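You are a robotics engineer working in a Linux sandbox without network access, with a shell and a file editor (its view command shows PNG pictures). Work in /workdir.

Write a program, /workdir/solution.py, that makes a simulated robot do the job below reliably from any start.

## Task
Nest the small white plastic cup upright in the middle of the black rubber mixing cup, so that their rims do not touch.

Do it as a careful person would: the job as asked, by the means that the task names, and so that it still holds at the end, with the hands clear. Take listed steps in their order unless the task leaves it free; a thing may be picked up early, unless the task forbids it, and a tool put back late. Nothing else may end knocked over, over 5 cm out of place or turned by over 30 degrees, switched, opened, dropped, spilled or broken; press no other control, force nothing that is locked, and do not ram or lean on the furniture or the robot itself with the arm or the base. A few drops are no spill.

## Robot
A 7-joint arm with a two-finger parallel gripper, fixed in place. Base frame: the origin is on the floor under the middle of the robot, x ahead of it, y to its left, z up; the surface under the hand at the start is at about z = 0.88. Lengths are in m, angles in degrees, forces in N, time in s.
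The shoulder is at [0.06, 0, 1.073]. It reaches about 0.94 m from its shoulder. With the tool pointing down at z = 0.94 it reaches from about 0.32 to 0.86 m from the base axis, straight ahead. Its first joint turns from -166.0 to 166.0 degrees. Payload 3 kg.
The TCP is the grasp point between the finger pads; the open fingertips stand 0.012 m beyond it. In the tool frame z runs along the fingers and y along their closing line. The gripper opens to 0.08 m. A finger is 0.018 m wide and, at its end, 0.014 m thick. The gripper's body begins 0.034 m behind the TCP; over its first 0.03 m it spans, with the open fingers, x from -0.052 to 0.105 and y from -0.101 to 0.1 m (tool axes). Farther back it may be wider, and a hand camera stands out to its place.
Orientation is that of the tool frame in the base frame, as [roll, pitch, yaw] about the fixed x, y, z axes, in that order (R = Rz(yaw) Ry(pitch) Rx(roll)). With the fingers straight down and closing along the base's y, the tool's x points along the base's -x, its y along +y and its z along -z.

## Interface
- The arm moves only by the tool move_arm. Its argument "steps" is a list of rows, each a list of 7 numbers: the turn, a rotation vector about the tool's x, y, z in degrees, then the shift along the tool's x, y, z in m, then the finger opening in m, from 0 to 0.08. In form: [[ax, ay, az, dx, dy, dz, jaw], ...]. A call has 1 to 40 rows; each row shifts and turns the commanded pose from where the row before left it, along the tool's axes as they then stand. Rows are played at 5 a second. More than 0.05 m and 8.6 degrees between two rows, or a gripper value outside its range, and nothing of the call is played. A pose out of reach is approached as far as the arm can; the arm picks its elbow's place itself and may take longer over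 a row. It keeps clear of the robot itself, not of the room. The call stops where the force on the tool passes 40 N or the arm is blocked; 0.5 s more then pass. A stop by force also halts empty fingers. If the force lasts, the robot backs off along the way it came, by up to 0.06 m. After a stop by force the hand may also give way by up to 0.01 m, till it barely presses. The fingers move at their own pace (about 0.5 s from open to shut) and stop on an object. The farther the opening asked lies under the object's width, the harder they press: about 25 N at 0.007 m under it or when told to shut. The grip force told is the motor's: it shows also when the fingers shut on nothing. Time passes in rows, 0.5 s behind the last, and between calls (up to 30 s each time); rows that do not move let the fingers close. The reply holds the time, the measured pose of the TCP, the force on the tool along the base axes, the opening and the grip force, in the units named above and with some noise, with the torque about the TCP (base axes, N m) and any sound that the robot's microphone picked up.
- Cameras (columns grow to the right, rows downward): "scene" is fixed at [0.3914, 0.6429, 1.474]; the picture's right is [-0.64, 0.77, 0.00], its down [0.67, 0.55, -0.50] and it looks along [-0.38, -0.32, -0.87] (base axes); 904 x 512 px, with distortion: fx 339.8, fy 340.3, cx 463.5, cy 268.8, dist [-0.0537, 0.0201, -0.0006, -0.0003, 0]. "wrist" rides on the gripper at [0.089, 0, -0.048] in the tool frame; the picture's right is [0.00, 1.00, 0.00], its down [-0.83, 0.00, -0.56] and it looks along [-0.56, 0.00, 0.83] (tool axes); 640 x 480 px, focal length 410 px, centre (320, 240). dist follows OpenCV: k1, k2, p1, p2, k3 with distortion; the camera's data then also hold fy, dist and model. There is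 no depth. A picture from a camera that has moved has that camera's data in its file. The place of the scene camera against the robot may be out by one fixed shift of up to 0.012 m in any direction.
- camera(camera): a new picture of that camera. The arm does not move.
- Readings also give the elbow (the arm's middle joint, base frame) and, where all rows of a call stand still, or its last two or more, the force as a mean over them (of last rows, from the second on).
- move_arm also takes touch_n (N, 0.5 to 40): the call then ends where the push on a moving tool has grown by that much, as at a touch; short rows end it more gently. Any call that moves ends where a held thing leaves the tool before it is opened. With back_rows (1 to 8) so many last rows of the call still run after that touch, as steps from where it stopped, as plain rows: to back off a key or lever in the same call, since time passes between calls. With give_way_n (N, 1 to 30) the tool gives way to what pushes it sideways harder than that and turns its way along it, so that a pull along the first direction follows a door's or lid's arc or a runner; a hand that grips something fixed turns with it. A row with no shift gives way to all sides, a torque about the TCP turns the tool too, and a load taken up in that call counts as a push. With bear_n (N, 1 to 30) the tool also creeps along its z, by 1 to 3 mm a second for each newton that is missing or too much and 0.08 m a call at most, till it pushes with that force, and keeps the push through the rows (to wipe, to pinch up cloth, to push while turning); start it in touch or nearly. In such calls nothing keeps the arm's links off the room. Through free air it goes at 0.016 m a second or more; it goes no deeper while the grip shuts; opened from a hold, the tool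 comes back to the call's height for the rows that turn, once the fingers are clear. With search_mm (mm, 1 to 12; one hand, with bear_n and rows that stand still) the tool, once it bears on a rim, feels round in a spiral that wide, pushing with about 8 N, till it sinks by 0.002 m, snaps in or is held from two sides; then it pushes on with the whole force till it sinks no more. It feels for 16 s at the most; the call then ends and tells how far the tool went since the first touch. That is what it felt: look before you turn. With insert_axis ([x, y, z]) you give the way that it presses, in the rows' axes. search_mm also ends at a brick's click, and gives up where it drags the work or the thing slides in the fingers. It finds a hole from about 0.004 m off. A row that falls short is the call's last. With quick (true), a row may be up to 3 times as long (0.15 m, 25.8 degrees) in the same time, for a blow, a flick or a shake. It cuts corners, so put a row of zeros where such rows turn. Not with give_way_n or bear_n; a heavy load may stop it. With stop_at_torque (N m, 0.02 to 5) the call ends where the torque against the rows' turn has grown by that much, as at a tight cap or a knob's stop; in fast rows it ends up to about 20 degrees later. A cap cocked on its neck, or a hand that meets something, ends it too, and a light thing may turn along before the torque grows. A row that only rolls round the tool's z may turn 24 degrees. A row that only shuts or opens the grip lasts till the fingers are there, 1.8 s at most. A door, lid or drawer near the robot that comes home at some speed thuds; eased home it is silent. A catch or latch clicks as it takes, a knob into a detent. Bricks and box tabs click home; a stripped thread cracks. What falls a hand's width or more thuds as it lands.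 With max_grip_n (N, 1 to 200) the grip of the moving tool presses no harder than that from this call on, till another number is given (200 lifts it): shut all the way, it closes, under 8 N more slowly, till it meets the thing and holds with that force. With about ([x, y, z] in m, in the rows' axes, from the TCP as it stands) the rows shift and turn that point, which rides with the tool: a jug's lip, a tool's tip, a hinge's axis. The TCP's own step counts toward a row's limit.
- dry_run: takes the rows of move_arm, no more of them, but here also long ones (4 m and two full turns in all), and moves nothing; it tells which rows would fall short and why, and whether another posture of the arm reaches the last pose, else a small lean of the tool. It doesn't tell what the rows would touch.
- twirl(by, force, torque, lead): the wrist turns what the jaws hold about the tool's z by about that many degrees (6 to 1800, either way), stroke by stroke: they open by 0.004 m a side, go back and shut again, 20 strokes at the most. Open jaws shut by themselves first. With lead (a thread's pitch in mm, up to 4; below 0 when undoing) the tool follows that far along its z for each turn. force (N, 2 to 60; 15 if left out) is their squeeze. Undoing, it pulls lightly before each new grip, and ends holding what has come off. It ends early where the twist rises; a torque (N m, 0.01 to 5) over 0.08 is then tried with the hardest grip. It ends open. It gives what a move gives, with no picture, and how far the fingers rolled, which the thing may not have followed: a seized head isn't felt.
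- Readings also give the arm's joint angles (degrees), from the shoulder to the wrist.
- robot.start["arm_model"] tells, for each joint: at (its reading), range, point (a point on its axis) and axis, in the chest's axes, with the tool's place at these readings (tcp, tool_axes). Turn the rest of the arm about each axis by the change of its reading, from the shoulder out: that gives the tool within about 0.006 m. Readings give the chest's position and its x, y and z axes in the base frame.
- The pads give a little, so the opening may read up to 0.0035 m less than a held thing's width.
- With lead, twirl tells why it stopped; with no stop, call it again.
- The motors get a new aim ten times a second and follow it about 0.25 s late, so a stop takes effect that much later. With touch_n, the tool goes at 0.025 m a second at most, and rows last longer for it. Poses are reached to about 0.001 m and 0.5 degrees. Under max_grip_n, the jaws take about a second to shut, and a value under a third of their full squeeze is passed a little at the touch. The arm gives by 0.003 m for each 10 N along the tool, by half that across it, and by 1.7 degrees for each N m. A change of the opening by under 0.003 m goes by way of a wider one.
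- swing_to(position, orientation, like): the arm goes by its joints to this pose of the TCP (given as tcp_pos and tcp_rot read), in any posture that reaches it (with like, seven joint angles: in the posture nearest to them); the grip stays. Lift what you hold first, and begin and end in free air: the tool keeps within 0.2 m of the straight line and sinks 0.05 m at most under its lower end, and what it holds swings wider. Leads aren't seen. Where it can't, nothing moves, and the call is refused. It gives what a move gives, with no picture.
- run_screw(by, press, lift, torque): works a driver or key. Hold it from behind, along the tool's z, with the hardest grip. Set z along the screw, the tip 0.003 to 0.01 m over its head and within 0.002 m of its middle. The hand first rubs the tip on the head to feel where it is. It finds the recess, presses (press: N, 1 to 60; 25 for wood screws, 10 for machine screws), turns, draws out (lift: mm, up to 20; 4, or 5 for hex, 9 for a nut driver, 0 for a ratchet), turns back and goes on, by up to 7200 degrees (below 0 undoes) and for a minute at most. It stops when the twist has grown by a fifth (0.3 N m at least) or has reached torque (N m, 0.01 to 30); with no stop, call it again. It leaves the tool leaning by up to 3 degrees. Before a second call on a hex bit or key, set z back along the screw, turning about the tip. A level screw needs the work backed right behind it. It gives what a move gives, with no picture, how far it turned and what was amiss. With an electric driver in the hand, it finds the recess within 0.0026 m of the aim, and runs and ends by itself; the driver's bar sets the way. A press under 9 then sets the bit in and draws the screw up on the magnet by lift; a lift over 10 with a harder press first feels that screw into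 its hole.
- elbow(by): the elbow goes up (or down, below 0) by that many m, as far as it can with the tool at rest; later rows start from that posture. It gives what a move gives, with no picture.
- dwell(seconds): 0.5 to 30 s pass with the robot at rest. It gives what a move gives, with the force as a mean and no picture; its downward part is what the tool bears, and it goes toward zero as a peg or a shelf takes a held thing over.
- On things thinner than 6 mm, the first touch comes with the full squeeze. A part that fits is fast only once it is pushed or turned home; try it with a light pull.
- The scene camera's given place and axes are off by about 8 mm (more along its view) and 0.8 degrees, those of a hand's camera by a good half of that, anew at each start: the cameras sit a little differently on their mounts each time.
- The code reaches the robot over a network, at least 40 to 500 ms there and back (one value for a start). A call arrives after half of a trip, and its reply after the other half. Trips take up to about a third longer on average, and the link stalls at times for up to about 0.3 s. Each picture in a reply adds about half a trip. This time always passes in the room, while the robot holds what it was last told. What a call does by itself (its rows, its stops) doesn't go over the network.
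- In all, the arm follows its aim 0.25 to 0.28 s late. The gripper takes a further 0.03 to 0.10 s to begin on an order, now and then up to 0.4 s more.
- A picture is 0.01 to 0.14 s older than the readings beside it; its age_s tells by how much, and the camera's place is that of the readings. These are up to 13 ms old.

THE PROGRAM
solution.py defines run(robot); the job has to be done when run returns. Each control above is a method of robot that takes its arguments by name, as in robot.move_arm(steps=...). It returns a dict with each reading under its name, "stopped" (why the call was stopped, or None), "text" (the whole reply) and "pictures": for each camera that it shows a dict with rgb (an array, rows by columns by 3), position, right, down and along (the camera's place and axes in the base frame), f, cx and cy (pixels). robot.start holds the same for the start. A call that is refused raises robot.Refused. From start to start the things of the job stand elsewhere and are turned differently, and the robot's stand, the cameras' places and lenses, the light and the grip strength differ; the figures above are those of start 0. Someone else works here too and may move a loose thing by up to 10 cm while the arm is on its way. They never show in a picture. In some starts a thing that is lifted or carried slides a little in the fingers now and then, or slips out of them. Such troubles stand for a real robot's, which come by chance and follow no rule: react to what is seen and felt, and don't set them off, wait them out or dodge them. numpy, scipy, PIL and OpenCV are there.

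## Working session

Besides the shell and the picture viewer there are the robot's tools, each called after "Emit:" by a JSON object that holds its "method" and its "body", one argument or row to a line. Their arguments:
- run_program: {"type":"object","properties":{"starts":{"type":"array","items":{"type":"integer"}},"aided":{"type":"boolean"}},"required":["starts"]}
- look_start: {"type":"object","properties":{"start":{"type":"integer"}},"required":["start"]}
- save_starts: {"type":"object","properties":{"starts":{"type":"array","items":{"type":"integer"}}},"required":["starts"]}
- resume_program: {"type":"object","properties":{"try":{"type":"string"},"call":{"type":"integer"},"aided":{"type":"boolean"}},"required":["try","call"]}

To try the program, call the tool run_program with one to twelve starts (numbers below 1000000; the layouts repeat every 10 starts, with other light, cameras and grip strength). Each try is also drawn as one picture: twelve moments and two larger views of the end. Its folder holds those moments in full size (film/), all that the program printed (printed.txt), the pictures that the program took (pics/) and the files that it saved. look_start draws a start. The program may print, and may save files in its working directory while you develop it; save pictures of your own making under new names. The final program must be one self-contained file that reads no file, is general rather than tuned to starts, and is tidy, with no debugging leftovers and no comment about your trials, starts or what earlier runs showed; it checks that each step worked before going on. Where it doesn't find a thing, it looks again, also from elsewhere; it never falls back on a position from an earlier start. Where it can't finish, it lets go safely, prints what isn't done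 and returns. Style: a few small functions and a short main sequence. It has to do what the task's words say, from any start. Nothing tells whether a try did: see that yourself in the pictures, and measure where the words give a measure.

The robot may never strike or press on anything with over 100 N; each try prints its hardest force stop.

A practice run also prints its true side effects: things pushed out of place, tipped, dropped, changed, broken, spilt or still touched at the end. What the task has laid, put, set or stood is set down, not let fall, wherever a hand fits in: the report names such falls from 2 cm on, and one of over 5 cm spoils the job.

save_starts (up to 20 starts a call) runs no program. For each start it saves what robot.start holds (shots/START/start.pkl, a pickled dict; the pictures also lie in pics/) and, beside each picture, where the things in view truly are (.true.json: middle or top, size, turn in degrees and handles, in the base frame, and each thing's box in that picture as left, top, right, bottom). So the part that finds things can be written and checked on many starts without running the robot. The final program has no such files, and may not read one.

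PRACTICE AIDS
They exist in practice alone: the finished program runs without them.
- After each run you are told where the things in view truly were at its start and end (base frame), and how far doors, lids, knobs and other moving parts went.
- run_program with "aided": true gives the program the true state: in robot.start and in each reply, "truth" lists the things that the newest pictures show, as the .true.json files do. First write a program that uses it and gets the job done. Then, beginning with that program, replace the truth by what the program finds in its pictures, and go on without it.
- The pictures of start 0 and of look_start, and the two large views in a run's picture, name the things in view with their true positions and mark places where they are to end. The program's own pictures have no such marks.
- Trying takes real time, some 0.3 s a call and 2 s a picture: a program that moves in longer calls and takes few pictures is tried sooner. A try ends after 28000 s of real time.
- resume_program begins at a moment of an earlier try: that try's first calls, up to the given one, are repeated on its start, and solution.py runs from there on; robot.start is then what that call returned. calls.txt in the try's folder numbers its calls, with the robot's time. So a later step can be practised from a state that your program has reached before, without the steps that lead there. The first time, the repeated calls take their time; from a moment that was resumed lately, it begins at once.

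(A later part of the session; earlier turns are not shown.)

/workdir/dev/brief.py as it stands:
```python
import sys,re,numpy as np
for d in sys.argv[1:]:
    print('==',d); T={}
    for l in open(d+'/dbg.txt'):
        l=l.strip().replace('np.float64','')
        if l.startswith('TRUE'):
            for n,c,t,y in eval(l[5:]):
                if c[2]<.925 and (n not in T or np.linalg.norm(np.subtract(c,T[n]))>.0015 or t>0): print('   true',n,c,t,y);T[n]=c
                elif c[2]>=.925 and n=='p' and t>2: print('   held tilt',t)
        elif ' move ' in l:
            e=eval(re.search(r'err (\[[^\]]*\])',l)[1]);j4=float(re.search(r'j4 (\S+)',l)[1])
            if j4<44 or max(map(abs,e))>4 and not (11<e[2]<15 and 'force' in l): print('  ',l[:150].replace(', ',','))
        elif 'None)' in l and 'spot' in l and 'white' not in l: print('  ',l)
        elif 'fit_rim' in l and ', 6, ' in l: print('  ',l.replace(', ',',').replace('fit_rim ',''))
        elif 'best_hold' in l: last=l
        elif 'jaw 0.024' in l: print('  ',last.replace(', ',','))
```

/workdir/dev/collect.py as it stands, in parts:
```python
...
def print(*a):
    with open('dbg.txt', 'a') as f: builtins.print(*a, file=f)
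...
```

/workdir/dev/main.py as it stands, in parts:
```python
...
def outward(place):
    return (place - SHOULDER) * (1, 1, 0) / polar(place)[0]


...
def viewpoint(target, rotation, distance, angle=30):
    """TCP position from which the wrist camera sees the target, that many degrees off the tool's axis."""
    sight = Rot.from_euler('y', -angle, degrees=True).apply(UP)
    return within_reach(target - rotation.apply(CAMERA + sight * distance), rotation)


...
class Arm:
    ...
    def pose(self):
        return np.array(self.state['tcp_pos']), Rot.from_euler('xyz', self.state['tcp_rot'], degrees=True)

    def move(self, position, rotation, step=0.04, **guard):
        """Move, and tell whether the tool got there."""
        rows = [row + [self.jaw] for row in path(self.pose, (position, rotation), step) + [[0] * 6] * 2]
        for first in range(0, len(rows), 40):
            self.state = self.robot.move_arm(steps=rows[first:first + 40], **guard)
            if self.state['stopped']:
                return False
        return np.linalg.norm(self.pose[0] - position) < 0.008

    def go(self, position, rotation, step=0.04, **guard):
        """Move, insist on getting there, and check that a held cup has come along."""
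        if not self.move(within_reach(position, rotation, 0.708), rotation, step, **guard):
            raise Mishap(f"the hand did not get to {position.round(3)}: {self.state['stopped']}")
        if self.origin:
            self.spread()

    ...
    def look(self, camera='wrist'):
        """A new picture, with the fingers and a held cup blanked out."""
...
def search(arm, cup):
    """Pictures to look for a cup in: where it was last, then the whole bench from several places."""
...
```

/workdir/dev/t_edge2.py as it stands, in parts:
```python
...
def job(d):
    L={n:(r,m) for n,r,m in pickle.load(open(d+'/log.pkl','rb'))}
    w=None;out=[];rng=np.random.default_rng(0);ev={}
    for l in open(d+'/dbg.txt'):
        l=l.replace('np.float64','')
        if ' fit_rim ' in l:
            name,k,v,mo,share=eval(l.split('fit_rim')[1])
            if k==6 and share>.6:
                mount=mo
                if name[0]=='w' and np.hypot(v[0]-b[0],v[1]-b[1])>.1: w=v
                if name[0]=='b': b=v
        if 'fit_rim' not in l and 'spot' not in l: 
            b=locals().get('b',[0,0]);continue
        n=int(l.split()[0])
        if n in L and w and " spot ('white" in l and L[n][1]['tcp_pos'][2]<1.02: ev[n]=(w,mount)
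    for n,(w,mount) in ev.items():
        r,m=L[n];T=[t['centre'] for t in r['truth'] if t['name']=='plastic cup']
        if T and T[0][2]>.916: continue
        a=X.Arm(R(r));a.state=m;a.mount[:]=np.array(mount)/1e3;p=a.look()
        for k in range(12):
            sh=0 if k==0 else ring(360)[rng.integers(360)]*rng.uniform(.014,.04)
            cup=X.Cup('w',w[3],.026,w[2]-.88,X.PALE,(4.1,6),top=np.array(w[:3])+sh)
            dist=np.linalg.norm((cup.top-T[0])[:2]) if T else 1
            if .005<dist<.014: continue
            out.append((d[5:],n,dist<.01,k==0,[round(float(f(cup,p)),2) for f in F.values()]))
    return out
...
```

Emit:
{"method": "run_program", "body": {
  "starts": [66,58,69],
  "aided": true
}}

```text
start 66: the program ran to its end; ended at 324 s after 152 calls; force stops 0; side effects: none; picture: runs/021_start66/film.png
truly, at the start (base frame, m): plastic cup middle [0.315, 0.75, 0.914], turned -90.0 degrees; rubber mixing cup middle [0.65, 0.255, 0.92], turned 146.0 degrees; lid middle [0.392, 0.49, 1.08], turned -90.0 degrees; shelf pin bag middle [0.375, 0.342, 0.901]; cover cap bag middle [0.252, 0.439, 0.974]; hand wipe tub middle [0.392, 0.49, 0.982], turned -90.0 degrees; fittings carton middle [0.315, 0.42, 0.929], turned -94.0 degrees; hinge pack middle [0.247, 0.425, 0.921], turned -94.0 degrees
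truly, at the end (base frame, m): plastic cup middle [0.648, 0.257, 0.918], turned -138.0 degrees; rubber mixing cup middle [0.65, 0.255, 0.92], turned 146.0 degrees; lid middle [0.392, 0.49, 1.08], turned -90.0 degrees; hand wipe tub middle [0.392, 0.49, 0.982], turned -90.0 degrees; board offcut middle [0.74, 0.46, 0.925], turned -50.0 degrees; shelf pin bag middle [0.375, 0.342, 0.901]; board offcut middle [0.74, 0.46, 0.907], turned -6.0 degrees; board offcut middle [0.74, 0.46, 0.889], turned -22.0 degrees
truly, parts that move: sander battery release key turns from 0 (shut) to 12 (open) degrees: -0 at the start, -0 to -0 on the way, -0 at the end; sander switch slides from 0 (shut) to 14 (open) mm: 0 at the start, 0 to 0 on the way, 0 at the end; cart front first drawer slides from 0 (shut) to 400 (open) mm: 0 at the start, 0 to 0 on the way, 0 at the end
prelude far [0.288 0.815 0.945] gap -0.865 cost 0.76 best gap -0.865
Done: the cups are nested, 2.6 mm off centre.

start 58: the program ran to its end; ended at 214 s after 102 calls; force stops 0; side effects: none; picture: runs/021_start58/film.png
truly, at the start (base frame, m): plastic cup middle [0.201, 0.741, 0.914], turned -79.0 degrees; rubber mixing cup middle [0.82, 0.244, 0.92], turned -131.0 degrees; lid middle [0.292, 0.49, 1.08], turned -90.0 degrees; cover cap bag middle [0.152, 0.439, 0.974]; hand wipe tub middle [0.292, 0.49, 0.982], turned -90.0 degrees; hinge pack middle [0.147, 0.425, 0.921], turned -94.0 degrees; fittings carton middle [0.215, 0.42, 0.929], turned -94.0 degrees; wall plug box middle [0.37, 0.696, 1.026], turned -140.0 degrees; wall plug middle [0.14, 0.66, 0.885], turned -40.0 degrees; shelf pin bag middle [0.275, 0.342, 0.901]; spirit level middle [-0.005, 0.67, 0.914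], turned -87.0 degrees; wall plug middle [0.338, 0.65, 0.887], turned 128.0 degrees; wall plug middle [0.311, 0.682, 0.887], turned 125.0 degrees; wall plug middle [0.367, 0.618, 0.887], turned 131.0 degrees; wall plug tub middle [0.38, 0.685, 0.942], turned -50.0 degrees; wall plug middle [0.353, 0.661, 0.887], turned 136.0 degrees
truly, at the end (base frame, m): plastic cup middle [0.818, 0.245, 0.918], turned -114.0 degrees; rubber mixing cup middle [0.82, 0.244, 0.92], turned -131.0 degrees; sander switch middle [0.884, 0.385, 0.985], slid to 0.0 (shut 0.0, open 0.014); sander battery middle [0.877, 0.451, 1.023], turned -78.0 degrees; sander battery release key middle [0.864, 0.512, 1.023], turned to -0.0 degrees (shut 0.0, open 12.0); board offcut middle [0.64, 0.46, 0.925], turned -50.0 degrees; orbital sander middle [0.873, 0.47, 0.939], turned -78.0 degrees; board offcut middle [0.64, 0.46, 0.907], turned -6.0 degrees; board offcut middle [0.64, 0.46, 0.889], turned -22.0 degrees; velour sanding sheet middle [0.875, 0.46, 0.88], turned -78.0 degrees
truly, parts that move: sander battery release key turns from 0 (shut) to 12 (open) degrees: -0 at the start, -0 to -0 on the way, -0 at the end; sander switch slides from 0 (shut) to 14 (open) mm: 0 at the start, 0 to 0 on the way, 0 at the end
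prelude far [0.188 0.841 0.946] gap -0.862 cost 0.46 best gap -0.862
Done: the cups are nested, 2.9 mm off centre.

start 69: the program crashed; ended at 57 s after 28 calls; force stops 0; side effects: cup is still touched; picture: runs/021_start69/film.png
truly, at the start (base frame, m): plastic cup middle [0.666, 0.308, 0.914], turned 119.0 degrees; rubber mixing cup middle [0.547, -0.206, 0.92], turned -110.0 degrees; lid middle [0.553, 0.069, 1.08], turned -135.0 degrees; cover cap bag middle [0.418, 0.132, 0.974]; hand wipe tub middle [0.553, 0.069, 0.982], turned -135.0 degrees; hinge pack middle [0.404, 0.125, 0.921], turned -139.0 degrees; fittings carton middle [0.449, 0.074, 0.929], turned -139.0 degrees; shelf pin bag middle [0.437, -0.024, 0.901]; wall plug box middle [0.754, 0.16, 1.026], turned 175.0 degrees; wall plug middle [0.566, 0.297, 0.885], turned -85.0 degrees; plastic packer middle [0.636, -0.057, 0.883], turned -120.0 degrees; spirit level middle [0.47, 0.407, 0.914], turned -132.0 degrees; wall plug middle [0.696, 0.107, 0.887], turned 86.0 degrees; wall plug middle [0.698, 0.15, 0.887], turned 83.0 degrees
truly, at the end (base frame, m): plastic cup middle [0.758, 0.346, 0.96], turned 103.0 degrees; sealant cartridge middle [0.835, 0.39, 0.903], turned -43.0 degrees; hanger screw middle [0.7, 0.431, 0.884], turned 25.0 degrees; wooden wedge middle [0.905, 0.339, 0.889], turned -127.0 degrees; wall plug middle [0.755, 0.188, 0.887], turned 83.0 degrees; wall plug middle [0.738, 0.189, 0.887], turned -95.0 degrees; wall plug middle [0.721, 0.19, 0.887], turned 80.0 degrees; wall plug box middle [0.754, 0.16, 1.026], turned 175.0 degrees; wall plug middle [0.702, 0.191, 0.887], turned 80.0 degrees; wall plug tub middle [0.753, 0.145,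 0.942], turned -95.0 degrees; wall plug refill middle [0.791, 0.142, 0.936], turned -95.0 degrees; wall plug middle [0.566, 0.297, 0.885], turned -85.0 degrees; wall plug middle [0.751, 0.146, 0.887], turned -99.0 degrees; wall plug middle [0.733, 0.146, 0.887], turned -92.0 degrees; wall plug middle [0.717, 0.147, 0.887], turned 91.0 degrees; wall plug middle [0.698, 0.15, 0.887], turned 83.0 degrees
prelude far [0.759 0.346 0.945] gap -0.834 cost 0.08 best gap -0.834
Traceback (most recent call last):
  File "solution.py", line 582, in run
    _prelude(robot); _spy.start = _spy.last; _run(_spy)
    ~~~~~~~~^^^^^^^
  File "solution.py", line 576, in _prelude
    arm.go(goal + UP * .06, rotation, .005, touch_n=3); set_down(arm, goal, rotation)
                                                        ~~~~~~~~^^^^^^^^^^^^^^^^^^^^^
  File "solution.py", line 447, in set_down
    arm.go(goal + UP * 0.012, rotation, 0.004, touch_n=3)
    ~~~~~~^^^^^^^^^^^^^^^^^^^^^^^^^^^^^^^^^^^^^^^^^^^^^^^
  File "solution.py", line 143, in go
    raise Mishap(f"the hand did not get to {position.round(3)}: {self.state['stopped']}")
<run_path>.Mishap: the hand did not get to [0.758 0.349 0.954]: stopped in row 6: the force on the tool changed by as much as was asked; the commanded pose now lies on the row's line, as far along as the tool got
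```

```bash
cd /workdir; python - <<'E'
import pickle
for d in ('020_start66','021_start69'):
    L=pickle.load(open(f'runs/{d}/log.pkl','rb'))
    print(d,[(n,t['centre']) for n,r,m in L for t in r['truth'] if 'sealant' in t['name']][:2], [n for n,_,_ in L])
E
python dev/brief.py runs/021_start66 | cut -c1-130 | tail -14; grep -E "TRUE" runs/021_start66/dbg.txt | cut -c1-50 | uniq | tail -9
```

```text
020_start66 [(18, [0.365, 0.916, 0.903]), (20, [0.365, 0.916, 0.903])] [2, 4, 6, 8, 10, 12, 14, 18, 20]
021_start69 [(17, [0.835, 0.39, 0.903]), (19, [0.835, 0.39, 0.903])] [2, 4, 6, 8, 10, 12, 14, 17, 19]
   45 move [0.4528,0.4716,1.2644] err [4.4,-3.7,3.3] 0.3 j4 89.1 j7 78.9 w 0.0 t 113.6
   46 spot ('black cup', None)
   48 move [0.587,0.262,1.1633] err [-3.6,3.4,4.1] 0.2 j4 108.2 j7 -67.8 w 0.0 t 120.3
   59 ('black cup',6,[0.6502,0.2553,0.9574,0.0617],[-4.9,4.9,-3.9,3.2,-3.4,0.1],(0.97))
   82 ('white cup',6,[0.2887,0.8171,0.945,0.038],[-5.3,6.3,-6.1,-0.0,-4.4,0.5],(0.75))
   82 best_hold ('white cup',-16,(0.54),210,[0.21,0.26,-0.94])
   true p [0.647, 0.26, 0.918] 0 -139.0
   118 move [0.6202,0.2118,1.1618] err [0.7,4.2,0.9] 0.2 j4 106.0 j7 68.6 w 0.0003 t 263.1
   123 ('black cup',6,[0.6502,0.2554,0.9572,0.0613],[-5.1,4.7,-2.1,2.8,-4.2,0.9],(0.84))
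   123 ('white cup',6,[0.6475,0.2599,0.949,0.038],[-5.1,4.7,-2.1,2.8,-4.2,0.9],(1.0))
   123 best_hold ('white cup',-10,(0.0),270,[0.07,-0.16,-0.98])
   true p [0.648, 0.257, 0.918] 0 -138.0
   152 ('black cup',6,[0.6501,0.2553,0.9585,0.0613],[-5.2,5.7,-2.9,1.2,-4.2,1.3],(0.86))
   152 ('white cup',6,[0.6482,0.2571,0.949,0.038],[-5.2,5.7,-2.9,1.2,-4.2,1.3],(1.0))
   TRUE [('p', [0.289, 0.816, 0.914], 0, -29.0), (
   TRUE [('p', [0.289, 0.816, 0.914], 0, -29.0)]
   TRUE [('p', [0.289, 0.816, 0.914], 0, -29.0), (
   TRUE [('p', [0.626, 0.315, 1.191], 2, -139.0), 
   TRUE [('p', [0.649, 0.257, 1.024], 2, -140.0), 
   TRUE [('p', [0.649, 0.257, 1.002], 2, -139.0), 
   TRUE [('p', [0.65, 0.257, 0.981], 2, -139.0), (
   TRUE [('p', [0.647, 0.26, 0.918], 0, -139.0), (
   TRUE [('p', [0.648, 0.257, 0.918], 0, -138.0), 
```

```bash
cd /workdir; cp dev/main.py solution.py; python - <<'E'
import ast,re
s=open('solution.py').read();t=ast.parse(s)
names=[a.asname or a.name for n in t.body if isinstance(n,(ast.Import,ast.ImportFrom)) for a in n.names]
names+=[n.name for n in ast.walk(t) if isinstance(n,(ast.FunctionDef,ast.ClassDef))]+[x.id for n in t.body if isinstance(n,ast.Assign) for x in ast.walk(n.targets[0]) if isinstance(x,ast.Name)]
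print('used once:',[n for n in names if len(re.findall(r'\b'+n+r'\b',s))<2]);print('longest',max(map(len,s.split('\n'))),'lines',s.count('\n'));print(re.findall(r'truth|open\(|pickle|dbg',s))
E
sed -n '/^def survey/,$p' solution.py
```

```text
used once: ['run']
longest 117 lines 510
[]
def survey(arm, cup):
    """Measure a cup and its surroundings from two sides, which also calibrates the camera.

    Returns the pictures, or None if they do not all show the cup in one place.
    """
    pictures, tops = [], []
    for spin, (distance, pitch, back) in product((90, 270), ((0.29, 23, 0), (0.38, 24, 0.06), (0.38, 15, 0))):
        rotation = attitude(cup.top, spin, pitch, lean=12)
        arm.go(viewpoint(cup.top, rotation, distance) - back * outward(cup.top), rotation)
        pictures.append(arm.look())
        tops += spot(cup, pictures[-1], cup.top, 0.045)[:1]
        if len(tops) < len(pictures):
            return None
        cup.top = np.median(tops, axis=0)
    values, share = fit_rim(cup, pictures, cup.top, np.r_[0.02, 0.02, 0.002, 0.001, [0.005] * 3, [0.008] * 3])
    if share < 0.4 or abs(values[3] - cup.rim) > 0.004 or abs(values[2] - cup.top[2]) > 0.01:
        return None
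    cup.top, cup.height, cup.rim, arm.mount[:] = values[:3], values[2] - cup.base, values[3], values[4:]
    cup.neighbours = np.r_[tall_things(cup, pictures[:3]), tall_things(cup, pictures[3:])]
    return pictures


def search(arm, cup):
    """Pictures to look for a cup in: where it was last, then the whole bench from several places."""
    places = [SHOULDER + heading(bearing).apply([0.68, 0, 0.12]) for bearing in (80, 50, 20, -10, -40)]
    if cup.top is None:
        yield arm.look('scene')
    for place in places if cup.top is None else [cup.top] + places:
        rotation = attitude(place, 270, pitch=20, lean=12)
        arm.go(viewpoint(place, rotation, 0.4), rotation)
        yield arm.look()
        yield arm.look('scene')


def locate(arm, cup):
    """Search until a survey confirms the cup; return that survey's pictures."""
    for picture in search(arm, cup):
        for guess in spot(cup, picture):
            cup.top = guess
            pictures = survey(arm, cup)
            if pictures:
                return pictures
    raise Mishap(f'found no upright {cup.name}')


def measure(cup, pictures, guess):
    """The middle of the rim as the calibrated wrist camera shows it."""
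    return fit_rim(cup, pictures, guess, np.r_[0.02, 0.02, [1e-6] * 8])[0][:3]


def rim_in_place(cup, picture):
    """Whether an edge runs along most of the rim where it was measured, whatever lies behind it."""
    steps = np.linspace(-0.005, 0.005, 11)
    tops = cup.top + np.array(list(product(steps, steps, [0])))[:, None]
    inner, middle, outer = (picture.sample((0, 0, 1), picture.project(tops + ring(120) * (cup.rim + side)))
                            for side in (-0.001, 0, 0.001))
    across, along = abs(inner - outer), abs(np.gradient(middle, axis=1))
    edges = (across > np.maximum(0.1, 2 * along)).sum(1)
    return (edges / np.maximum(np.isfinite(across).sum(1), 80)).max() > 0.53


def stayed(arm, cup):
    """Look whether the cup is still in its place, and note the new one if it is seen elsewhere."""
    picture, before = arm.look(), cup.top
    if rim_in_place(cup, picture):
        return True
    guesses = spot(cup, picture, before, 0.15)
    if not guesses:
        return False
    cup.top = measure(cup, [picture], guesses[0])
    return np.linalg.norm(cup.top - before) < 0.007


def seated(small, big):
    """The small cup as it is to stand in the big one."""
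    base = big.base + 0.004
    return replace(small, colour=BRIGHT, base=base, top=np.r_[big.top[:2], base + small.height],
                   neighbours=big.neighbours, blocked=big.blocked)


def look_inside(arm, small, big):
    """Measure the big cup; return the small one if it stands in there."""
    pictures = locate(arm, big)
    nested = seated(small, big)
    guesses = spot(nested, pictures[0], big.top, 0.025, least=0.75)
    return replace(nested, top=measure(nested, pictures, guesses[0])) if guesses else None


# ---- Handling

def best_hold(cup, pitch):
    """Cost, spin and rotation of the hold that reaches the cup and keeps farthest from its neighbours."""
    options = []
    for spin, lean in product(range(0, 271, 15), (0, 4, 8, 12, 16)):
        rotation = attitude(cup.top, spin, pitch, lean)
        position = grip_point(cup.top, rotation)
        x, y, z = ((cup.neighbours - position) @ rotation.as_matrix()).T
        gaps = np.max([abs(y) - 0.102, -0.052 - x, x - 0.11, z + 0.034], axis=0)
        gap = np.sort(np.r_[gaps, [0.04] * 9])[8]
        cost = 20 * (0.04 - gap) + 200 * max(0.012 - gap, 0) + 0.1 * lean + 0.001 * (270 - spin)
        cost += 3 * sum(abs(spin - other) < 40 for other in cup.blocked)
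        cost += 2000 * max(stretch(position + UP * 0.06, rotation) - 0.708, 0)
        options.append((cost, spin, rotation))
    return min(options, key=lambda option: option[0])


def best_pitch(*cups):
    """The tilt of the hand in the held cup that suits all of these places."""
    costs = {pitch: sum(best_hold(cup, pitch)[0] for cup in cups) for pitch in (-10, -16, 0)}
    return min(costs, key=lambda pitch: costs[pitch] + 0.03 * abs(pitch + 10))


def come_down(arm, cup, spin, goal, rotation, heights):
    """Feel down toward the goal, looking at each height; tell whether the cup has stayed."""
    for height in heights:
        if not arm.move(within_reach(goal + UP * height, rotation, 0.708), rotation, 0.005, touch_n=3):
            cup.blocked.append(spin)
            return False
        if not stayed(arm, cup):
            return False
    return True


def pick_up(arm, cup, pitch, watched):
    """Dip the fingers into the cup and spread them, provided that the watched cup stays put."""
    _, spin, rotation = best_hold(cup, pitch)
    goal = grip_point(cup.top, rotation)
    arm.go(within_reach(np.r_[goal[:2], TRAVEL], rotation), rotation)
    if not come_down(arm, watched, spin, goal, rotation, (0.05, 0.026)):
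        raise Mishap(f'the {watched.name} is not where it was, or something is in the way')
    if not arm.move(goal, rotation, 0.004, touch_n=3):
        cup.blocked.append(spin)
        raise Mishap(f'the fingers did not get into the {cup.name}')
    arm.set_jaw(*np.arange(0.004, 0.025, 0.004))
    arm.spread()
    arm.origin = arm.pose


def set_down(arm, goal, rotation):
    """Lower the held cup until it stands, let go and take the hand away."""
    arm.go(goal + UP * 0.012, rotation, 0.004, touch_n=3)
    if arm.move(goal - UP * 0.012, rotation, 0.0015, touch_n=2):
        raise Mishap('the cup met nothing to stand on')
    arm.release()
    arm.rise()


def put_in(arm, small, big, pitch):
    """Carry the held cup to the big one, following that if it is moved, and stand it in the middle."""
    for _ in range(4):
        seat = seated(small, big)
        _, spin, rotation = best_hold(seat, pitch)
        goal = grip_point(seat.top, rotation)
        arm.rise()
        arm.go(viewpoint(big.top, rotation, 0.33, angle=14), rotation, 0.03)
        if stayed(arm, big) and come_down(arm, big, spin, goal, rotation, (0.11, 0.085, 0.065)):
            return set_down(arm, goal, rotation)
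    raise Mishap(f'could not get into the {big.name}')


def nest(arm, small, big):
    locate(arm, small)
    pitch = best_pitch(small, seated(small, big))
    pick_up(arm, small, pitch, watched=small)
    put_in(arm, small, big, pitch)


def centre(arm, nested, big):
    """Take the nested cup again and stand it in the middle."""
    pick_up(arm, nested, best_pitch(nested), watched=big)
    rotation = arm.pose[1]
    set_down(arm, grip_point(seated(nested, big).top, rotation), rotation)


def free_hand(arm):
    """Put a held cup back where it was taken, shut the fingers and rise."""
    if arm.origin:
        position, rotation = arm.origin
        arm.rise()
        arm.go(within_reach(np.r_[position[:2], TRAVEL], rotation), rotation, 0.03)
        arm.go(position + UP * 0.07, rotation, 0.005, touch_n=3)
        set_down(arm, position, rotation)
    arm.release()
    arm.rise()


def run(robot):
    arm = Arm(robot)
    small = Cup('white cup', rim=0.037, foot=0.026, height=0.066, colour=PALE, tone=(4.1, 6))
    big = Cup('black cup', rim=0.061, foot=0.039, height=0.079, colour=DARK, tone=(0, 4.45))
    for rounds_left in reversed(range(ROUNDS)):
        try:
            free_hand(arm)
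            nested = look_inside(arm, small, big)
            offset = np.linalg.norm((nested.top - big.top)[:2]) if nested else np.inf
            if offset < CENTRED:
                return print(f'Done: the cups are nested, {offset * 1000:.1f} mm off centre.')
            if rounds_left and nested:
                centre(arm, nested, big)
            elif rounds_left:
                nest(arm, small, big)
        except (Mishap, robot.Refused) as mishap:
            print(f'Trouble: {mishap}.')
    print('Not done: the white cup does not stand in the middle of the black one.')
```

```bash
cd /workdir; python - <<'E'
import glob,re,numpy as np
E=[]
for f in glob.glob('runs/0[12]*/dbg.txt'):
    for l in open(f):
        if ' move ' in l and 'stopped' not in l and 'err' in l:
            try: E.append(np.linalg.norm(eval(re.search(r'err (\[[^\]]*\])',l)[1])))
            except Exception: pass
print(len(E),np.sort(E)[-10:].round(1))
s=open('dev/main.py').read()
def swap(a,b):
    global s
    assert s.count(a)==1,a
    s=s.replace(a,b)
swap('''        arm.go(viewpoint(cup.top, rotation, distance) - back * outward(cup.top), rotation)
''','''        if not arm.move(viewpoint(cup.top, rotation, distance) - back * outward(cup.top), rotation):
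            return None
''')
swap('''        arm.go(viewpoint(place, rotation, 0.4), rotation)
        yield arm.look()
''','''        if arm.move(viewpoint(place, rotation, 0.4), rotation):
            yield arm.look()
''')
swap("return np.linalg.norm(self.pose[0] - position) < 0.008","return np.linalg.norm(self.pose[0] - position) < max(step / 3, 0.006)")
open('dev/main.py','w').write(s)
E
grep -h " move " runs/0[12]*/dbg.txt | grep -v stopped | sed 's/np.float64//g' | python -c "
import sys,re,numpy as np
E=[]
for l in sys.stdin:
    m=re.search(r'move (\[[^\]]*\]) err (\[[^\]]*\])',l)
    if m and eval(m[1])[2]<1.1: E.append(np.linalg.norm(eval(m[2])))
print('low moves',len(E),np.sort(E)[-8:].round(1))"
```

```text
2444 [6.  6.  6.2 6.2 6.4 6.5 6.6 6.7 7.  7.9]
low moves 607 [3.8 3.9 4.  4.1 4.4 4.6 4.7 4.7]
```

```bash
cd /workdir; sed -i 's/max(step \/ 3, 0.006)/max(step \/ 3, 0.008)/' dev/main.py; cp dev/main.py solution.py; python -c "import runpy; print(runpy.run_path('solution.py')['run'])"; sed -n 1,45p solution.py; sed -n '/^class Arm/,/^# ---- Seeing/p' solution.py; md5sum solution.py
```

```text
<function run at 0x7f5baacd27a0>
"""Nest the white plastic cup upright in the middle of the black rubber mixing cup.

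Fingers around the white cup would hardly fit into the black one, so it is held from inside:
the shut fingers dip into it and spread. Both cups are measured by their rims.
"""
from dataclasses import dataclass, field, replace
from itertools import product

import cv2
import numpy as np
from scipy.ndimage import map_coordinates, maximum_filter, minimum_filter, uniform_filter
from scipy.optimize import least_squares
from scipy.spatial.transform import Rotation as Rot

UP = np.array([0, 0, 1.0])
SHOULDER = np.array([0.06, 0, 1.073])
CAMERA = np.array([0.089, 0, -0.048])  # the wrist camera in the tool frame
FINGERTIP = 0.012    # beyond the TCP
BENCH = 0.88
TRAVEL = 1.18        # TCP height at which a held cup clears the things on the bench
DIP = 0.014          # how far the fingertips go into the cup
JAW_STEP = 0.0031    # the smallest change of opening that the gripper makes directly
CENTRED = 0.003      # distance between the rims' middles that counts as done
ROUNDS = 8

# Weights of log(R, G, B) under which a cup exceeds its background by 1 or more.
PALE, DARK, BRIGHT = (-4, 0, 4), (-1.8, 0, 0.8), (2, 0, 0)


class Mishap(Exception):
    """A step did not work."""


@dataclass
class Cup:
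    name: str
    rim: float       # radii and height; rim and height are refined by measuring
    foot: float
    height: float
    colour: tuple
    tone: tuple      # range of its log(R)
    base: float = BENCH
    top: np.ndarray = None         # middle of the rim, once seen
    neighbours: np.ndarray = None  # points on tall things around it
    blocked: list = field(default_factory=list)  # spins at which the hand met something
class Arm:
    def __init__(self, robot):
        self.robot, self.state = robot, robot.start
        self.jaw = 0.0
        self.mount = np.zeros(6)  # the wrist camera's shift and turn from its stated place
        self.origin = None        # while a cup is held: the pose at which it was taken

    @property
    def pose(self):
        return np.array(self.state['tcp_pos']), Rot.from_euler('xyz', self.state['tcp_rot'], degrees=True)

    def move(self, position, rotation, step=0.04, **guard):
        """Move, and tell whether the tool got there."""
        rows = [row + [self.jaw] for row in path(self.pose, (position, rotation), step) + [[0] * 6] * 2]
        for first in range(0, len(rows), 40):
            self.state = self.robot.move_arm(steps=rows[first:first + 40], **guard)
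            if self.state['stopped']:
                return False
        return np.linalg.norm(self.pose[0] - position) < max(step / 3, 0.008)

    def go(self, position, rotation, step=0.04, **guard):
        """Move, insist on getting there, and check that a held cup has come along."""
        if not self.move(within_reach(position, rotation, 0.708), rotation, step, **guard):
            raise Mishap(f"the hand did not get to {position.round(3)}: {self.state['stopped']}")
        if self.origin:
            self.spread()

    def rise(self):
        """Straight up out of a cup, then to the travelling height."""
        for height, step in ((BENCH + 0.15, 0.012), (TRAVEL, 0.025)):
            position, rotation = self.pose
            if position[2] < height - 0.01:
                self.go(within_reach(np.r_[position[:2], height], rotation, 0.708 - step / 3), rotation, step)

    def set_jaw(self, *openings):
        self.jaw = float(openings[-1])
        self.state = self.robot.move_arm(steps=[[0] * 6 + [float(opening)] for opening in openings])

    def spread(self):
        """Open the fingers until they press lightly on the cup's wall."""
        while self.jaw - self.state['gripper_width'] < 0.002:
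            if self.jaw > 0.04:
                self.origin = None
                raise Mishap('there is no cup on the fingers')
            self.set_jaw(self.jaw + JAW_STEP)

    def release(self):
        """Shut the fingers gently, step by step."""
        self.set_jaw(*np.arange(self.jaw - JAW_STEP, JAW_STEP, -JAW_STEP), 0)
        self.origin = None

    def look(self, camera='wrist'):
        """A new picture, with the fingers and a held cup blanked out."""
        data = self.robot.camera(camera=camera)['pictures'][camera]
        if camera == 'scene':
            return Picture(data, np.zeros(6))
        position, rotation = self.pose
        picture = Picture(data, self.mount)
        fingers = np.r_[ring(8) * (0.015, 0.028, 0) + UP * 0.018, ring(8) * (0.02, 0.055, 0) - UP * 0.015]
        own = position + rotation.apply(fingers)
        if self.origin:
            top = position + rotation.apply(UP) * FINGERTIP + UP * DIP
            own = np.r_[own, top + ring(24) * 0.043, top + ring(24) * 0.033 - UP * 0.075]
        picture.hide(own)
        return picture


# ---- Seeing
d58b38da70d7b7e0aa4390820b19a4e1  solution.py
```

Emit:
{"method": "run_program", "body": {
  "starts": [1100,1201,1302,1403,1504,1605,1706,1807,1908,2009]
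}}

```text
start 1100: the program ran to its end; ended at 118 s after 66 calls; force stops 0; side effects: none; picture: runs/022_start1100/film.png
truly, at the start (base frame, m): plastic cup middle [0.265, 0.7, 0.914], turned -90.0 degrees; rubber mixing cup middle [0.66, 0.176, 0.92], turned 81.0 degrees; lid middle [0.342, 0.44, 1.08], turned -90.0 degrees; hand wipe tub middle [0.342, 0.44, 0.982], turned -90.0 degrees; cover cap bag middle [0.202, 0.389, 0.974]; shelf pin bag middle [0.325, 0.292, 0.901]; fittings carton middle [0.265, 0.37, 0.929], turned -94.0 degrees; hinge pack middle [0.197, 0.375, 0.921], turned -94.0 degrees; plastic packer middle [0.49, 0.41, 0.883], turned -75.0 degrees; wall plug box middle [0.42, 0.646, 1.026], turned -140.0 degrees; hanger screw middle [0.55, 0.51, 0.884], turned 10.0 degrees; wall plug tub middle [0.43, 0.635, 0.942], turned -50.0 degrees
truly, at the end (base frame, m): plastic cup middle [0.66, 0.174, 0.918], turned -147.0 degrees; rubber mixing cup middle [0.66, 0.176, 0.92], turned 81.0 degrees; lid middle [0.342, 0.44, 1.08], turned -90.0 degrees; board offcut middle [0.69, 0.41, 0.925], turned -50.0 degrees; board offcut middle [0.69, 0.41, 0.907], turned -6.0 degrees; board offcut middle [0.69, 0.41, 0.889], turned -22.0 degrees; plastic packer middle [0.49, 0.41, 0.883], turned -75.0 degrees
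truly, parts that move: sander battery release key turns from 0 (shut) to 12 (open) degrees: -0 at the start, -0 to -0 on the way, -0 at the end; sander switch slides from 0 (shut) to 14 (open) mm: 0 at the start, 0 to 0 on the way, 0 at the end; drill driver chuck turns from 0 (shut) to 360 (open) degrees: -0 at the start, -0 to -0 on the way, -0 at the end
Done: the cups are nested, 2.0 mm off centre.

start 1201: the program ran to its end; ended at 145 s after 66 calls; force stops 0; side effects: none; picture: runs/022_start1201/film.png
truly, at the start (base frame, m): plastic cup middle [0.18, 0.686, 0.914], turned -5.0 degrees; rubber mixing cup middle [0.791, 0.189, 0.92], turned -124.0 degrees; lid middle [0.342, 0.44, 1.08], turned -90.0 degrees
truly, at the end (base frame, m): plastic cup middle [0.792, 0.189, 0.918], turned 50.0 degrees; rubber mixing cup middle [0.791, 0.189, 0.92], turned -124.0 degrees; sander switch middle [0.934, 0.335, 0.985], slid to 0.0 (shut 0.0, open 0.014); sander battery middle [0.927, 0.401, 1.023], turned -78.0 degrees; board offcut middle [0.69, 0.41, 0.925], turned -50.0 degrees; sander battery release key middle [0.914, 0.462, 1.023], turned to -0.0 degrees (shut 0.0, open 12.0); board offcut middle [0.69, 0.41, 0.907], turned -6.0 degrees; board offcut middle [0.69, 0.41, 0.889], turned -22.0 degrees; orbital sander middle [0.923, 0.42, 0.939], turned -78.0 degrees
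truly, parts that move: sander switch slides from 0 (shut) to 14 (open) mm: 0 at the start, 0 to 0 on the way, 0 at the end; sander battery release key turns from 0 (shut) to 12 (open) degrees: -0 at the start, -0 to -0 on the way, -0 at the end; drill driver chuck turns from 0 (shut) to 360 (open) degrees: -0 at the start, -0 to -0 on the way, -0 at the end
Done: the cups are nested, 0.8 mm off centre.

start 1302: the program ran to its end; ended at 136 s after 67 calls; force stops 0; side effects: none; picture: runs/022_start1302/film.png
truly, at the start (base frame, m): plastic cup middle [0.315, 0.7, 0.914], turned -90.0 degrees; rubber mixing cup middle [0.633, 0.169, 0.92], turned -112.0 degrees; lid middle [0.392, 0.44, 1.08], turned -90.0 degrees; cover cap bag middle [0.252, 0.389, 0.974]; spirit level middle [0.095, 0.62, 0.914], turned -87.0 degrees; hinge pack middle [0.247, 0.375, 0.921], turned -94.0 degrees; wall plug middle [0.24, 0.61, 0.885], turned -40.0 degrees; hand wipe tub middle [0.392, 0.44, 0.982], turned -90.0 degrees; fittings carton middle [0.315, 0.37, 0.929], turned -94.0 degrees; wall plug box middle [0.47, 0.646, 1.026], turned -140.0 degrees; wall plug middle [0.411, 0.632, 0.887], turned 125.0 degrees; hanger screw middle [0.24, 0.8, 0.884], turned 70.0 degrees; wall plug middle [0.438, 0.6, 0.887], turned 128.0 degrees; wall plug middle [0.425, 0.644, 0.887], turned 125.0 degrees
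truly, at the end (base frame, m): plastic cup middle [0.633, 0.169, 0.918], turned -144.0 degrees; rubber mixing cup middle [0.633, 0.169, 0.92], turned -112.0 degrees; lid middle [0.392, 0.44, 1.08], turned -90.0 degrees; shelf pin bag middle [0.375, 0.292, 0.901]; hand wipe tub middle [0.392, 0.44, 0.982], turned -90.0 degrees; plastic packer middle [0.54, 0.41, 0.883], turned -75.0 degrees; board offcut middle [0.74, 0.41, 0.925], turned -50.0 degrees
Done: the cups are nested, 0.5 mm off centre.

start 1403: the program ran to its end; ended at 144 s after 67 calls; force stops 0; side effects: none; picture: runs/022_start1403/film.png
truly, at the start (base frame, m): plastic cup middle [0.253, 0.713, 0.914], turned 166.0 degrees; rubber mixing cup middle [0.734, 0.229, 0.92], turned 63.0 degrees; lid middle [0.392, 0.44, 1.08], turned -90.0 degrees; cover cap bag middle [0.252, 0.389, 0.974]; shelf pin bag middle [0.375, 0.292, 0.901]; hand wipe tub middle [0.392, 0.44, 0.982], turned -90.0 degrees; fittings carton middle [0.315, 0.37, 0.929], turned -94.0 degrees; hinge pack middle [0.247, 0.375, 0.921], turned -94.0 degrees; plastic packer middle [0.54, 0.41, 0.883], turned -75.0 degrees; wall plug box middle [0.47, 0.646, 1.026], turned -140.0 degrees
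truly, at the end (base frame, m): plastic cup middle [0.735, 0.23, 0.918], turned 79.0 degrees; rubber mixing cup middle [0.734, 0.229, 0.92], turned 63.0 degrees; board offcut middle [0.74, 0.41, 0.925], turned -50.0 degrees; lid middle [0.392, 0.44, 1.08], turned -90.0 degrees; board offcut middle [0.74, 0.41, 0.907], turned -6.0 degrees; board offcut middle [0.74, 0.41, 0.889], turned -22.0 degrees; sander battery middle [0.977, 0.401, 1.023], turned -78.0 degrees; sander switch middle [0.984, 0.334, 0.985], slid to 0.0 (shut 0.0, open 0.014); sander battery release key middle [0.964, 0.462, 1.023], turned to -0.0 degrees (shut 0.0, open 12.0); hand wipe tub middle [0.392, 0.44, 0.982], turned -90.0 degrees
truly, parts that move: sander switch slides from 0 (shut) to 14 (open) mm: 0 at the start, 0 to 0 on the way, 0 at the end; sander battery release key turns from 0 (shut) to 12 (open) degrees: -0 at the start, -0 to -0 on the way, -0 at the end; drill driver chuck turns from 0 (shut) to 360 (open) degrees: -0 at the start, -0 to -0 on the way, -0 at the end
Done: the cups are nested, 1.8 mm off centre.

start 1504: the program ran to its end; ended at 198 s after 101 calls; force stops 0; side effects: none; picture: runs/022_start1504/film.png
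truly, at the start (base frame, m): plastic cup middle [0.233, 0.697, 0.914], turned 173.0 degrees; rubber mixing cup middle [0.664, 0.127, 0.92], turned -91.0 degrees; lid middle [0.342, 0.44, 1.08], turned -90.0 degrees; shelf pin bag middle [0.325, 0.292, 0.901]; hand wipe tub middle [0.342, 0.44, 0.982], turned -90.0 degrees; cover cap bag middle [0.202, 0.389, 0.974]; fittings carton middle [0.265, 0.37, 0.929], turned -94.0 degrees; hinge pack middle [0.197, 0.375, 0.921], turned -94.0 degrees; plastic packer middle [0.49, 0.41, 0.883], turned -75.0 degrees
truly, at the end (base frame, m): plastic cup middle [0.663, 0.128, 0.918], turned 68.0 degrees; rubber mixing cup middle [0.664, 0.127, 0.92], turned -91.0 degrees; lid middle [0.342, 0.44, 1.08], turned -90.0 degrees; board offcut middle [0.69, 0.41, 0.925], turned -50.0 degrees; board offcut middle [0.69, 0.41, 0.907], turned -6.0 degrees
truly, parts that move: sander switch slides from 0 (shut) to 14 (open) mm: 0 at the start, 0 to 0 on the way, 0 at the end
Trouble: the white cup is not where it was, or something is in the way.
Done: the cups are nested, 1.9 mm off centre.

start 1605: the program ran to its end; ended at 144 s after 68 calls; force stops 0; side effects: none; picture: runs/022_start1605/film.png
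truly, at the start (base frame, m): plastic cup middle [0.168, 0.759, 0.914], turned -82.0 degrees; rubber mixing cup middle [0.636, 0.245, 0.92], turned 54.0 degrees; cover cap bag middle [0.202, 0.439, 0.974]; hinge pack middle [0.197, 0.425, 0.921], turned -94.0 degrees; spirit level middle [0.045, 0.67, 0.914], turned -87.0 degrees; lid middle [0.342, 0.49, 1.08], turned -90.0 degrees; fittings carton middle [0.265, 0.42, 0.929], turned -94.0 degrees
truly, at the end (base frame, m): plastic cup middle [0.635, 0.243, 0.918], turned 38.0 degrees; rubber mixing cup middle [0.636, 0.245, 0.92], turned 54.0 degrees; lid middle [0.342, 0.49, 1.08], turned -90.0 degrees; board offcut middle [0.69, 0.46, 0.925], turned -50.0 degrees; board offcut middle [0.69, 0.46, 0.907], turned -6.0 degrees; plastic packer middle [0.49, 0.46, 0.883], turned -75.0 degrees; hand wipe tub middle [0.342, 0.49, 0.982], turned -90.0 degrees; shelf pin bag middle [0.325, 0.342, 0.901]; board offcut middle [0.69, 0.46, 0.889], turned -22.0 degrees
truly, parts that move: sander switch slides from 0 (shut) to 14 (open) mm: 0 at the start, 0 to 0 on the way, 0 at the end
Done: the cups are nested, 2.2 mm off centre.

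start 1706: the program ran to its end; ended at 139 s after 67 calls; force stops 0; side effects: none; picture: runs/022_start1706/film.png
truly, at the start (base frame, m): plastic cup middle [0.315, 0.75, 0.914], turned -90.0 degrees; rubber mixing cup middle [0.65, 0.255, 0.92], turned 146.0 degrees; lid middle [0.392, 0.49, 1.08], turned -90.0 degrees; shelf pin bag middle [0.375, 0.342, 0.901]; hand wipe tub middle [0.392, 0.49, 0.982], turned -90.0 degrees; cover cap bag middle [0.252, 0.439, 0.974]; fittings carton middle [0.315, 0.42, 0.929], turned -94.0 degrees; hinge pack middle [0.247, 0.425, 0.921], turned -94.0 degrees; plastic packer middle [0.54, 0.46, 0.883], turned -75.0 degrees; hanger screw middle [0.6, 0.56, 0.884], turned 10.0 degrees; wall plug box middle [0.47, 0.696, 1.026], turned -140.0 degrees; board offcut middle [0.74, 0.46, 0.925], turned -50.0 degrees; board offcut middle [0.74, 0.46, 0.907], turned -6.0 degrees
truly, at the end (base frame, m): plastic cup middle [0.65, 0.255, 0.918], turned -155.0 degrees; rubber mixing cup middle [0.65, 0.255, 0.92], turned 146.0 degrees; lid middle [0.392, 0.49, 1.08], turned -90.0 degrees; hand wipe tub middle [0.392, 0.49, 0.982], turned -90.0 degrees; shelf pin bag middle [0.375, 0.342, 0.901]; board offcut middle [0.74, 0.46, 0.925], turned -50.0 degrees; plastic packer middle [0.54, 0.46, 0.883], turned -75.0 degrees; board offcut middle [0.74, 0.46, 0.907], turned -6.0 degrees; board offcut middle [0.74, 0.46, 0.889], turned -22.0 degrees
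truly, parts that move: sander battery release key turns from 0 (shut) to 12 (open) degrees: -0 at the start, -0 to -0 on the way, -0 at the end; drill driver chuck turns from 0 (shut) to 360 (open) degrees: -0 at the start, -0 to -0 on the way, -0 at the end
Done: the cups are nested, 0.8 mm off centre.

start 1807: the program ran to its end; ended at 156 s after 66 calls; force stops 0; side effects: none; picture: runs/022_start1807/film.png
truly, at the start (base frame, m): plastic cup middle [0.158, 0.704, 0.914], turned -161.0 degrees; rubber mixing cup middle [0.756, 0.113, 0.92], turned -86.0 degrees; lid middle [0.292, 0.44, 1.08], turned -90.0 degrees; hand wipe tub middle [0.292, 0.44, 0.982], turned -90.0 degrees; shelf pin bag middle [0.275, 0.292, 0.901]; cover cap bag middle [0.152, 0.389, 0.974]; plastic packer middle [0.44, 0.41, 0.883], turned -75.0 degrees; fittings carton middle [0.215, 0.37, 0.929], turned -94.0 degrees; wall plug box middle [0.37, 0.646, 1.026], turned -140.0 degrees; hinge pack middle [0.147, 0.375, 0.921], turned -94.0 degrees; board offcut middle [0.64, 0.41, 0.925], turned -50.0 degrees; hanger screw middle [0.5, 0.51, 0.884], turned 10.0 degrees; board offcut middle [0.64, 0.41, 0.907], turned -6.0 degrees; board offcut middle [0.64, 0.41, 0.889], turned -22.0 degrees
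truly, at the end (base frame, m): plastic cup middle [0.756, 0.112, 0.918], turned 111.0 degrees; rubber mixing cup middle [0.756, 0.113, 0.92], turned -86.0 degrees; sander battery middle [0.877, 0.401, 1.023], turned -78.0 degrees; board offcut middle [0.64, 0.41, 0.925], turned -50.0 degrees; sander battery release key middle [0.864, 0.462, 1.023], turned to -0.0 degrees (shut 0.0, open 12.0); board offcut middle [0.64, 0.41, 0.907], turned -6.0 degrees
truly, parts that move: sander switch slides from 0 (shut) to 14 (open) mm: 0 at the start, 0 to 0 on the way, 0 at the end; sander battery release key turns from 0 (shut) to 12 (open) degrees: -0 at the start, -0 to -0 on the way, -0 at the end
Done: the cups are nested, 0.6 mm off centre.

start 1908: the program ran to its end; ended at 128 s after 67 calls; force stops 0; side effects: none; picture: runs/022_start1908/film.png
truly, at the start (base frame, m): plastic cup middle [0.201, 0.741, 0.914], turned -79.0 degrees; rubber mixing cup middle [0.82, 0.244, 0.92], turned -131.0 degrees; lid middle [0.292, 0.49, 1.08], turned -90.0 degrees; hand wipe tub middle [0.292, 0.49, 0.982], turned -90.0 degrees; cover cap bag middle [0.152, 0.439, 0.974]; shelf pin bag middle [0.275, 0.342, 0.901]; fittings carton middle [0.215, 0.42, 0.929], turned -94.0 degrees; wall plug box middle [0.37, 0.696, 1.026], turned -140.0 degrees; plastic packer middle [0.44, 0.46, 0.883], turned -75.0 degrees; hinge pack middle [0.147, 0.425, 0.921], turned -94.0 degrees; wall plug middle [0.367, 0.618, 0.887], turned 131.0 degrees; hanger screw middle [0.5, 0.56, 0.884], turned 10.0 degrees; wall plug middle [0.379, 0.629, 0.887], turned 124.0 degrees; wall plug tub middle [0.38, 0.685, 0.942], turned -50.0 degrees; wall plug middle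 [0.394, 0.64, 0.887], turned -50.0 degrees; wall plug middle [0.406, 0.651, 0.887], turned 123.0 degrees
truly, at the end (base frame, m): plastic cup middle [0.82, 0.243, 0.918], turned -96.0 degrees; rubber mixing cup middle [0.82, 0.244, 0.92], turned -131.0 degrees; sander switch middle [0.884, 0.385, 0.985], slid to 0.0 (shut 0.0, open 0.014); sander battery middle [0.877, 0.451, 1.023], turned -78.0 degrees; sander battery release key middle [0.864, 0.512, 1.023], turned to -0.0 degrees (shut 0.0, open 12.0); board offcut middle [0.64, 0.46, 0.925], turned -50.0 degrees; orbital sander middle [0.873, 0.47, 0.939], turned -78.0 degrees; board offcut middle [0.64, 0.46, 0.907], turned -6.0 degrees; board offcut middle [0.64, 0.46, 0.889], turned -22.0 degrees
truly, parts that move: sander battery release key turns from 0 (shut) to 12 (open) degrees: -0 at the start, -0 to -0 on the way, -0 at the end; sander switch slides from 0 (shut) to 14 (open) mm: 0 at the start, 0 to 0 on the way, 0 at the end
Done: the cups are nested, 0.9 mm off centre.

start 2009: the program ran to its end; ended at 141 s after 67 calls; force stops 0; side effects: none; picture: runs/022_start2009/film.png
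truly, at the start (base frame, m): plastic cup middle [0.666, 0.308, 0.914], turned 119.0 degrees; rubber mixing cup middle [0.547, -0.206, 0.92], turned -110.0 degrees; lid middle [0.553, 0.069, 1.08], turned -135.0 degrees; hand wipe tub middle [0.553, 0.069, 0.982], turned -135.0 degrees; shelf pin bag middle [0.437, -0.024, 0.901]; plastic packer middle [0.636, -0.057, 0.883], turned -120.0 degrees; board offcut middle [0.778, -0.198, 0.925], turned -95.0 degrees; cover cap bag middle [0.418, 0.132, 0.974]; fittings carton middle [0.449, 0.074, 0.929], turned -139.0 degrees
truly, at the end (base frame, m): plastic cup middle [0.545, -0.203, 0.918], turned -65.0 degrees; rubber mixing cup middle [0.547, -0.206, 0.92], turned -110.0 degrees; lid middle [0.553, 0.069, 1.08], turned -135.0 degrees; hand wipe tub middle [0.553, 0.069, 0.982], turned -135.0 degrees; shelf pin bag middle [0.437, -0.024, 0.901]; plastic packer middle [0.636, -0.057, 0.883], turned -120.0 degrees; cover cap bag middle [0.418, 0.132, 0.974]; fittings carton middle [0.449, 0.074, 0.929], turned -139.0 degrees; board offcut middle [0.778, -0.198, 0.925], turned -95.0 degrees; hinge pack middle [0.404, 0.125, 0.921], turned -139.0 degrees; board offcut middle [0.778, -0.198, 0.907], turned -51.0 degrees
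Done: the cups are nested, 2.8 mm off centre.
```

```bash
cd /workdir; ls runs/022_start1504/pics | grep png | tr '\n' ' ' | cut -c1-700; python - <<'E'
import glob,cv2,numpy as np
ims=[]
for d in sorted(glob.glob('runs/022_start*')):
    f=sorted(glob.glob(d+'/pics/*wrist.png'))[-1];im=cv2.imread(f)[90:330,200:440].copy();cv2.putText(im,d[-4:],(3,18),0,.6,(0,255,0),2);ims.append(im)
F=sorted(glob.glob('runs/022_start1504/pics/*wrist.png'))
print([f.split('/')[-1] for f in F[11:24]])
row=[]
for f in (F[7],F[13],F[14],F[21]):
    im=cv2.resize(cv2.imread(f),(300,225));cv2.putText(im,'1504 '+f.split('/')[-1][:3],(3,18),0,.6,(0,255,0),2);row.append(im)
cv2.imwrite('/tmp/a.png',np.vstack([np.hstack(ims[:5]),np.hstack(ims[5:]),np.hstack(row)]))
E
```

```text
000_scene.png 000_wrist.png 002_scene.png 004_wrist.png 007_wrist.png 009_wrist.png 012_wrist.png 014_wrist.png 016_wrist.png 017_scene.png 020_wrist.png 022_wrist.png 024_wrist.png 027_wrist.png 029_wrist.png 031_wrist.png 036_wrist.png 043_wrist.png 046_wrist.png 048_wrist.png 050_wrist.png 053_wrist.png 055_wrist.png 057_wrist.png 060_wrist.png 063_wrist.png 065_wrist.png 067_wrist.png 070_wrist.png 072_wrist.png 074_wrist.png 080_wrist.png 082_wrist.png 092_wrist.png 095_wrist.png 097_wrist.png 099_wrist.png 109_wrist.png 111_wrist.png 114_wrist.png 116_wrist.png 118_wrist.png 120_wrist.png 123_wrist.png 
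['029_wrist.png', '031_wrist.png', '036_wrist.png', '043_wrist.png', '046_wrist.png', '048_wrist.png', '050_wrist.png', '053_wrist.png', '055_wrist.png', '057_wrist.png', '060_wrist.png', '063_wrist.png', '065_wrist.png']
```

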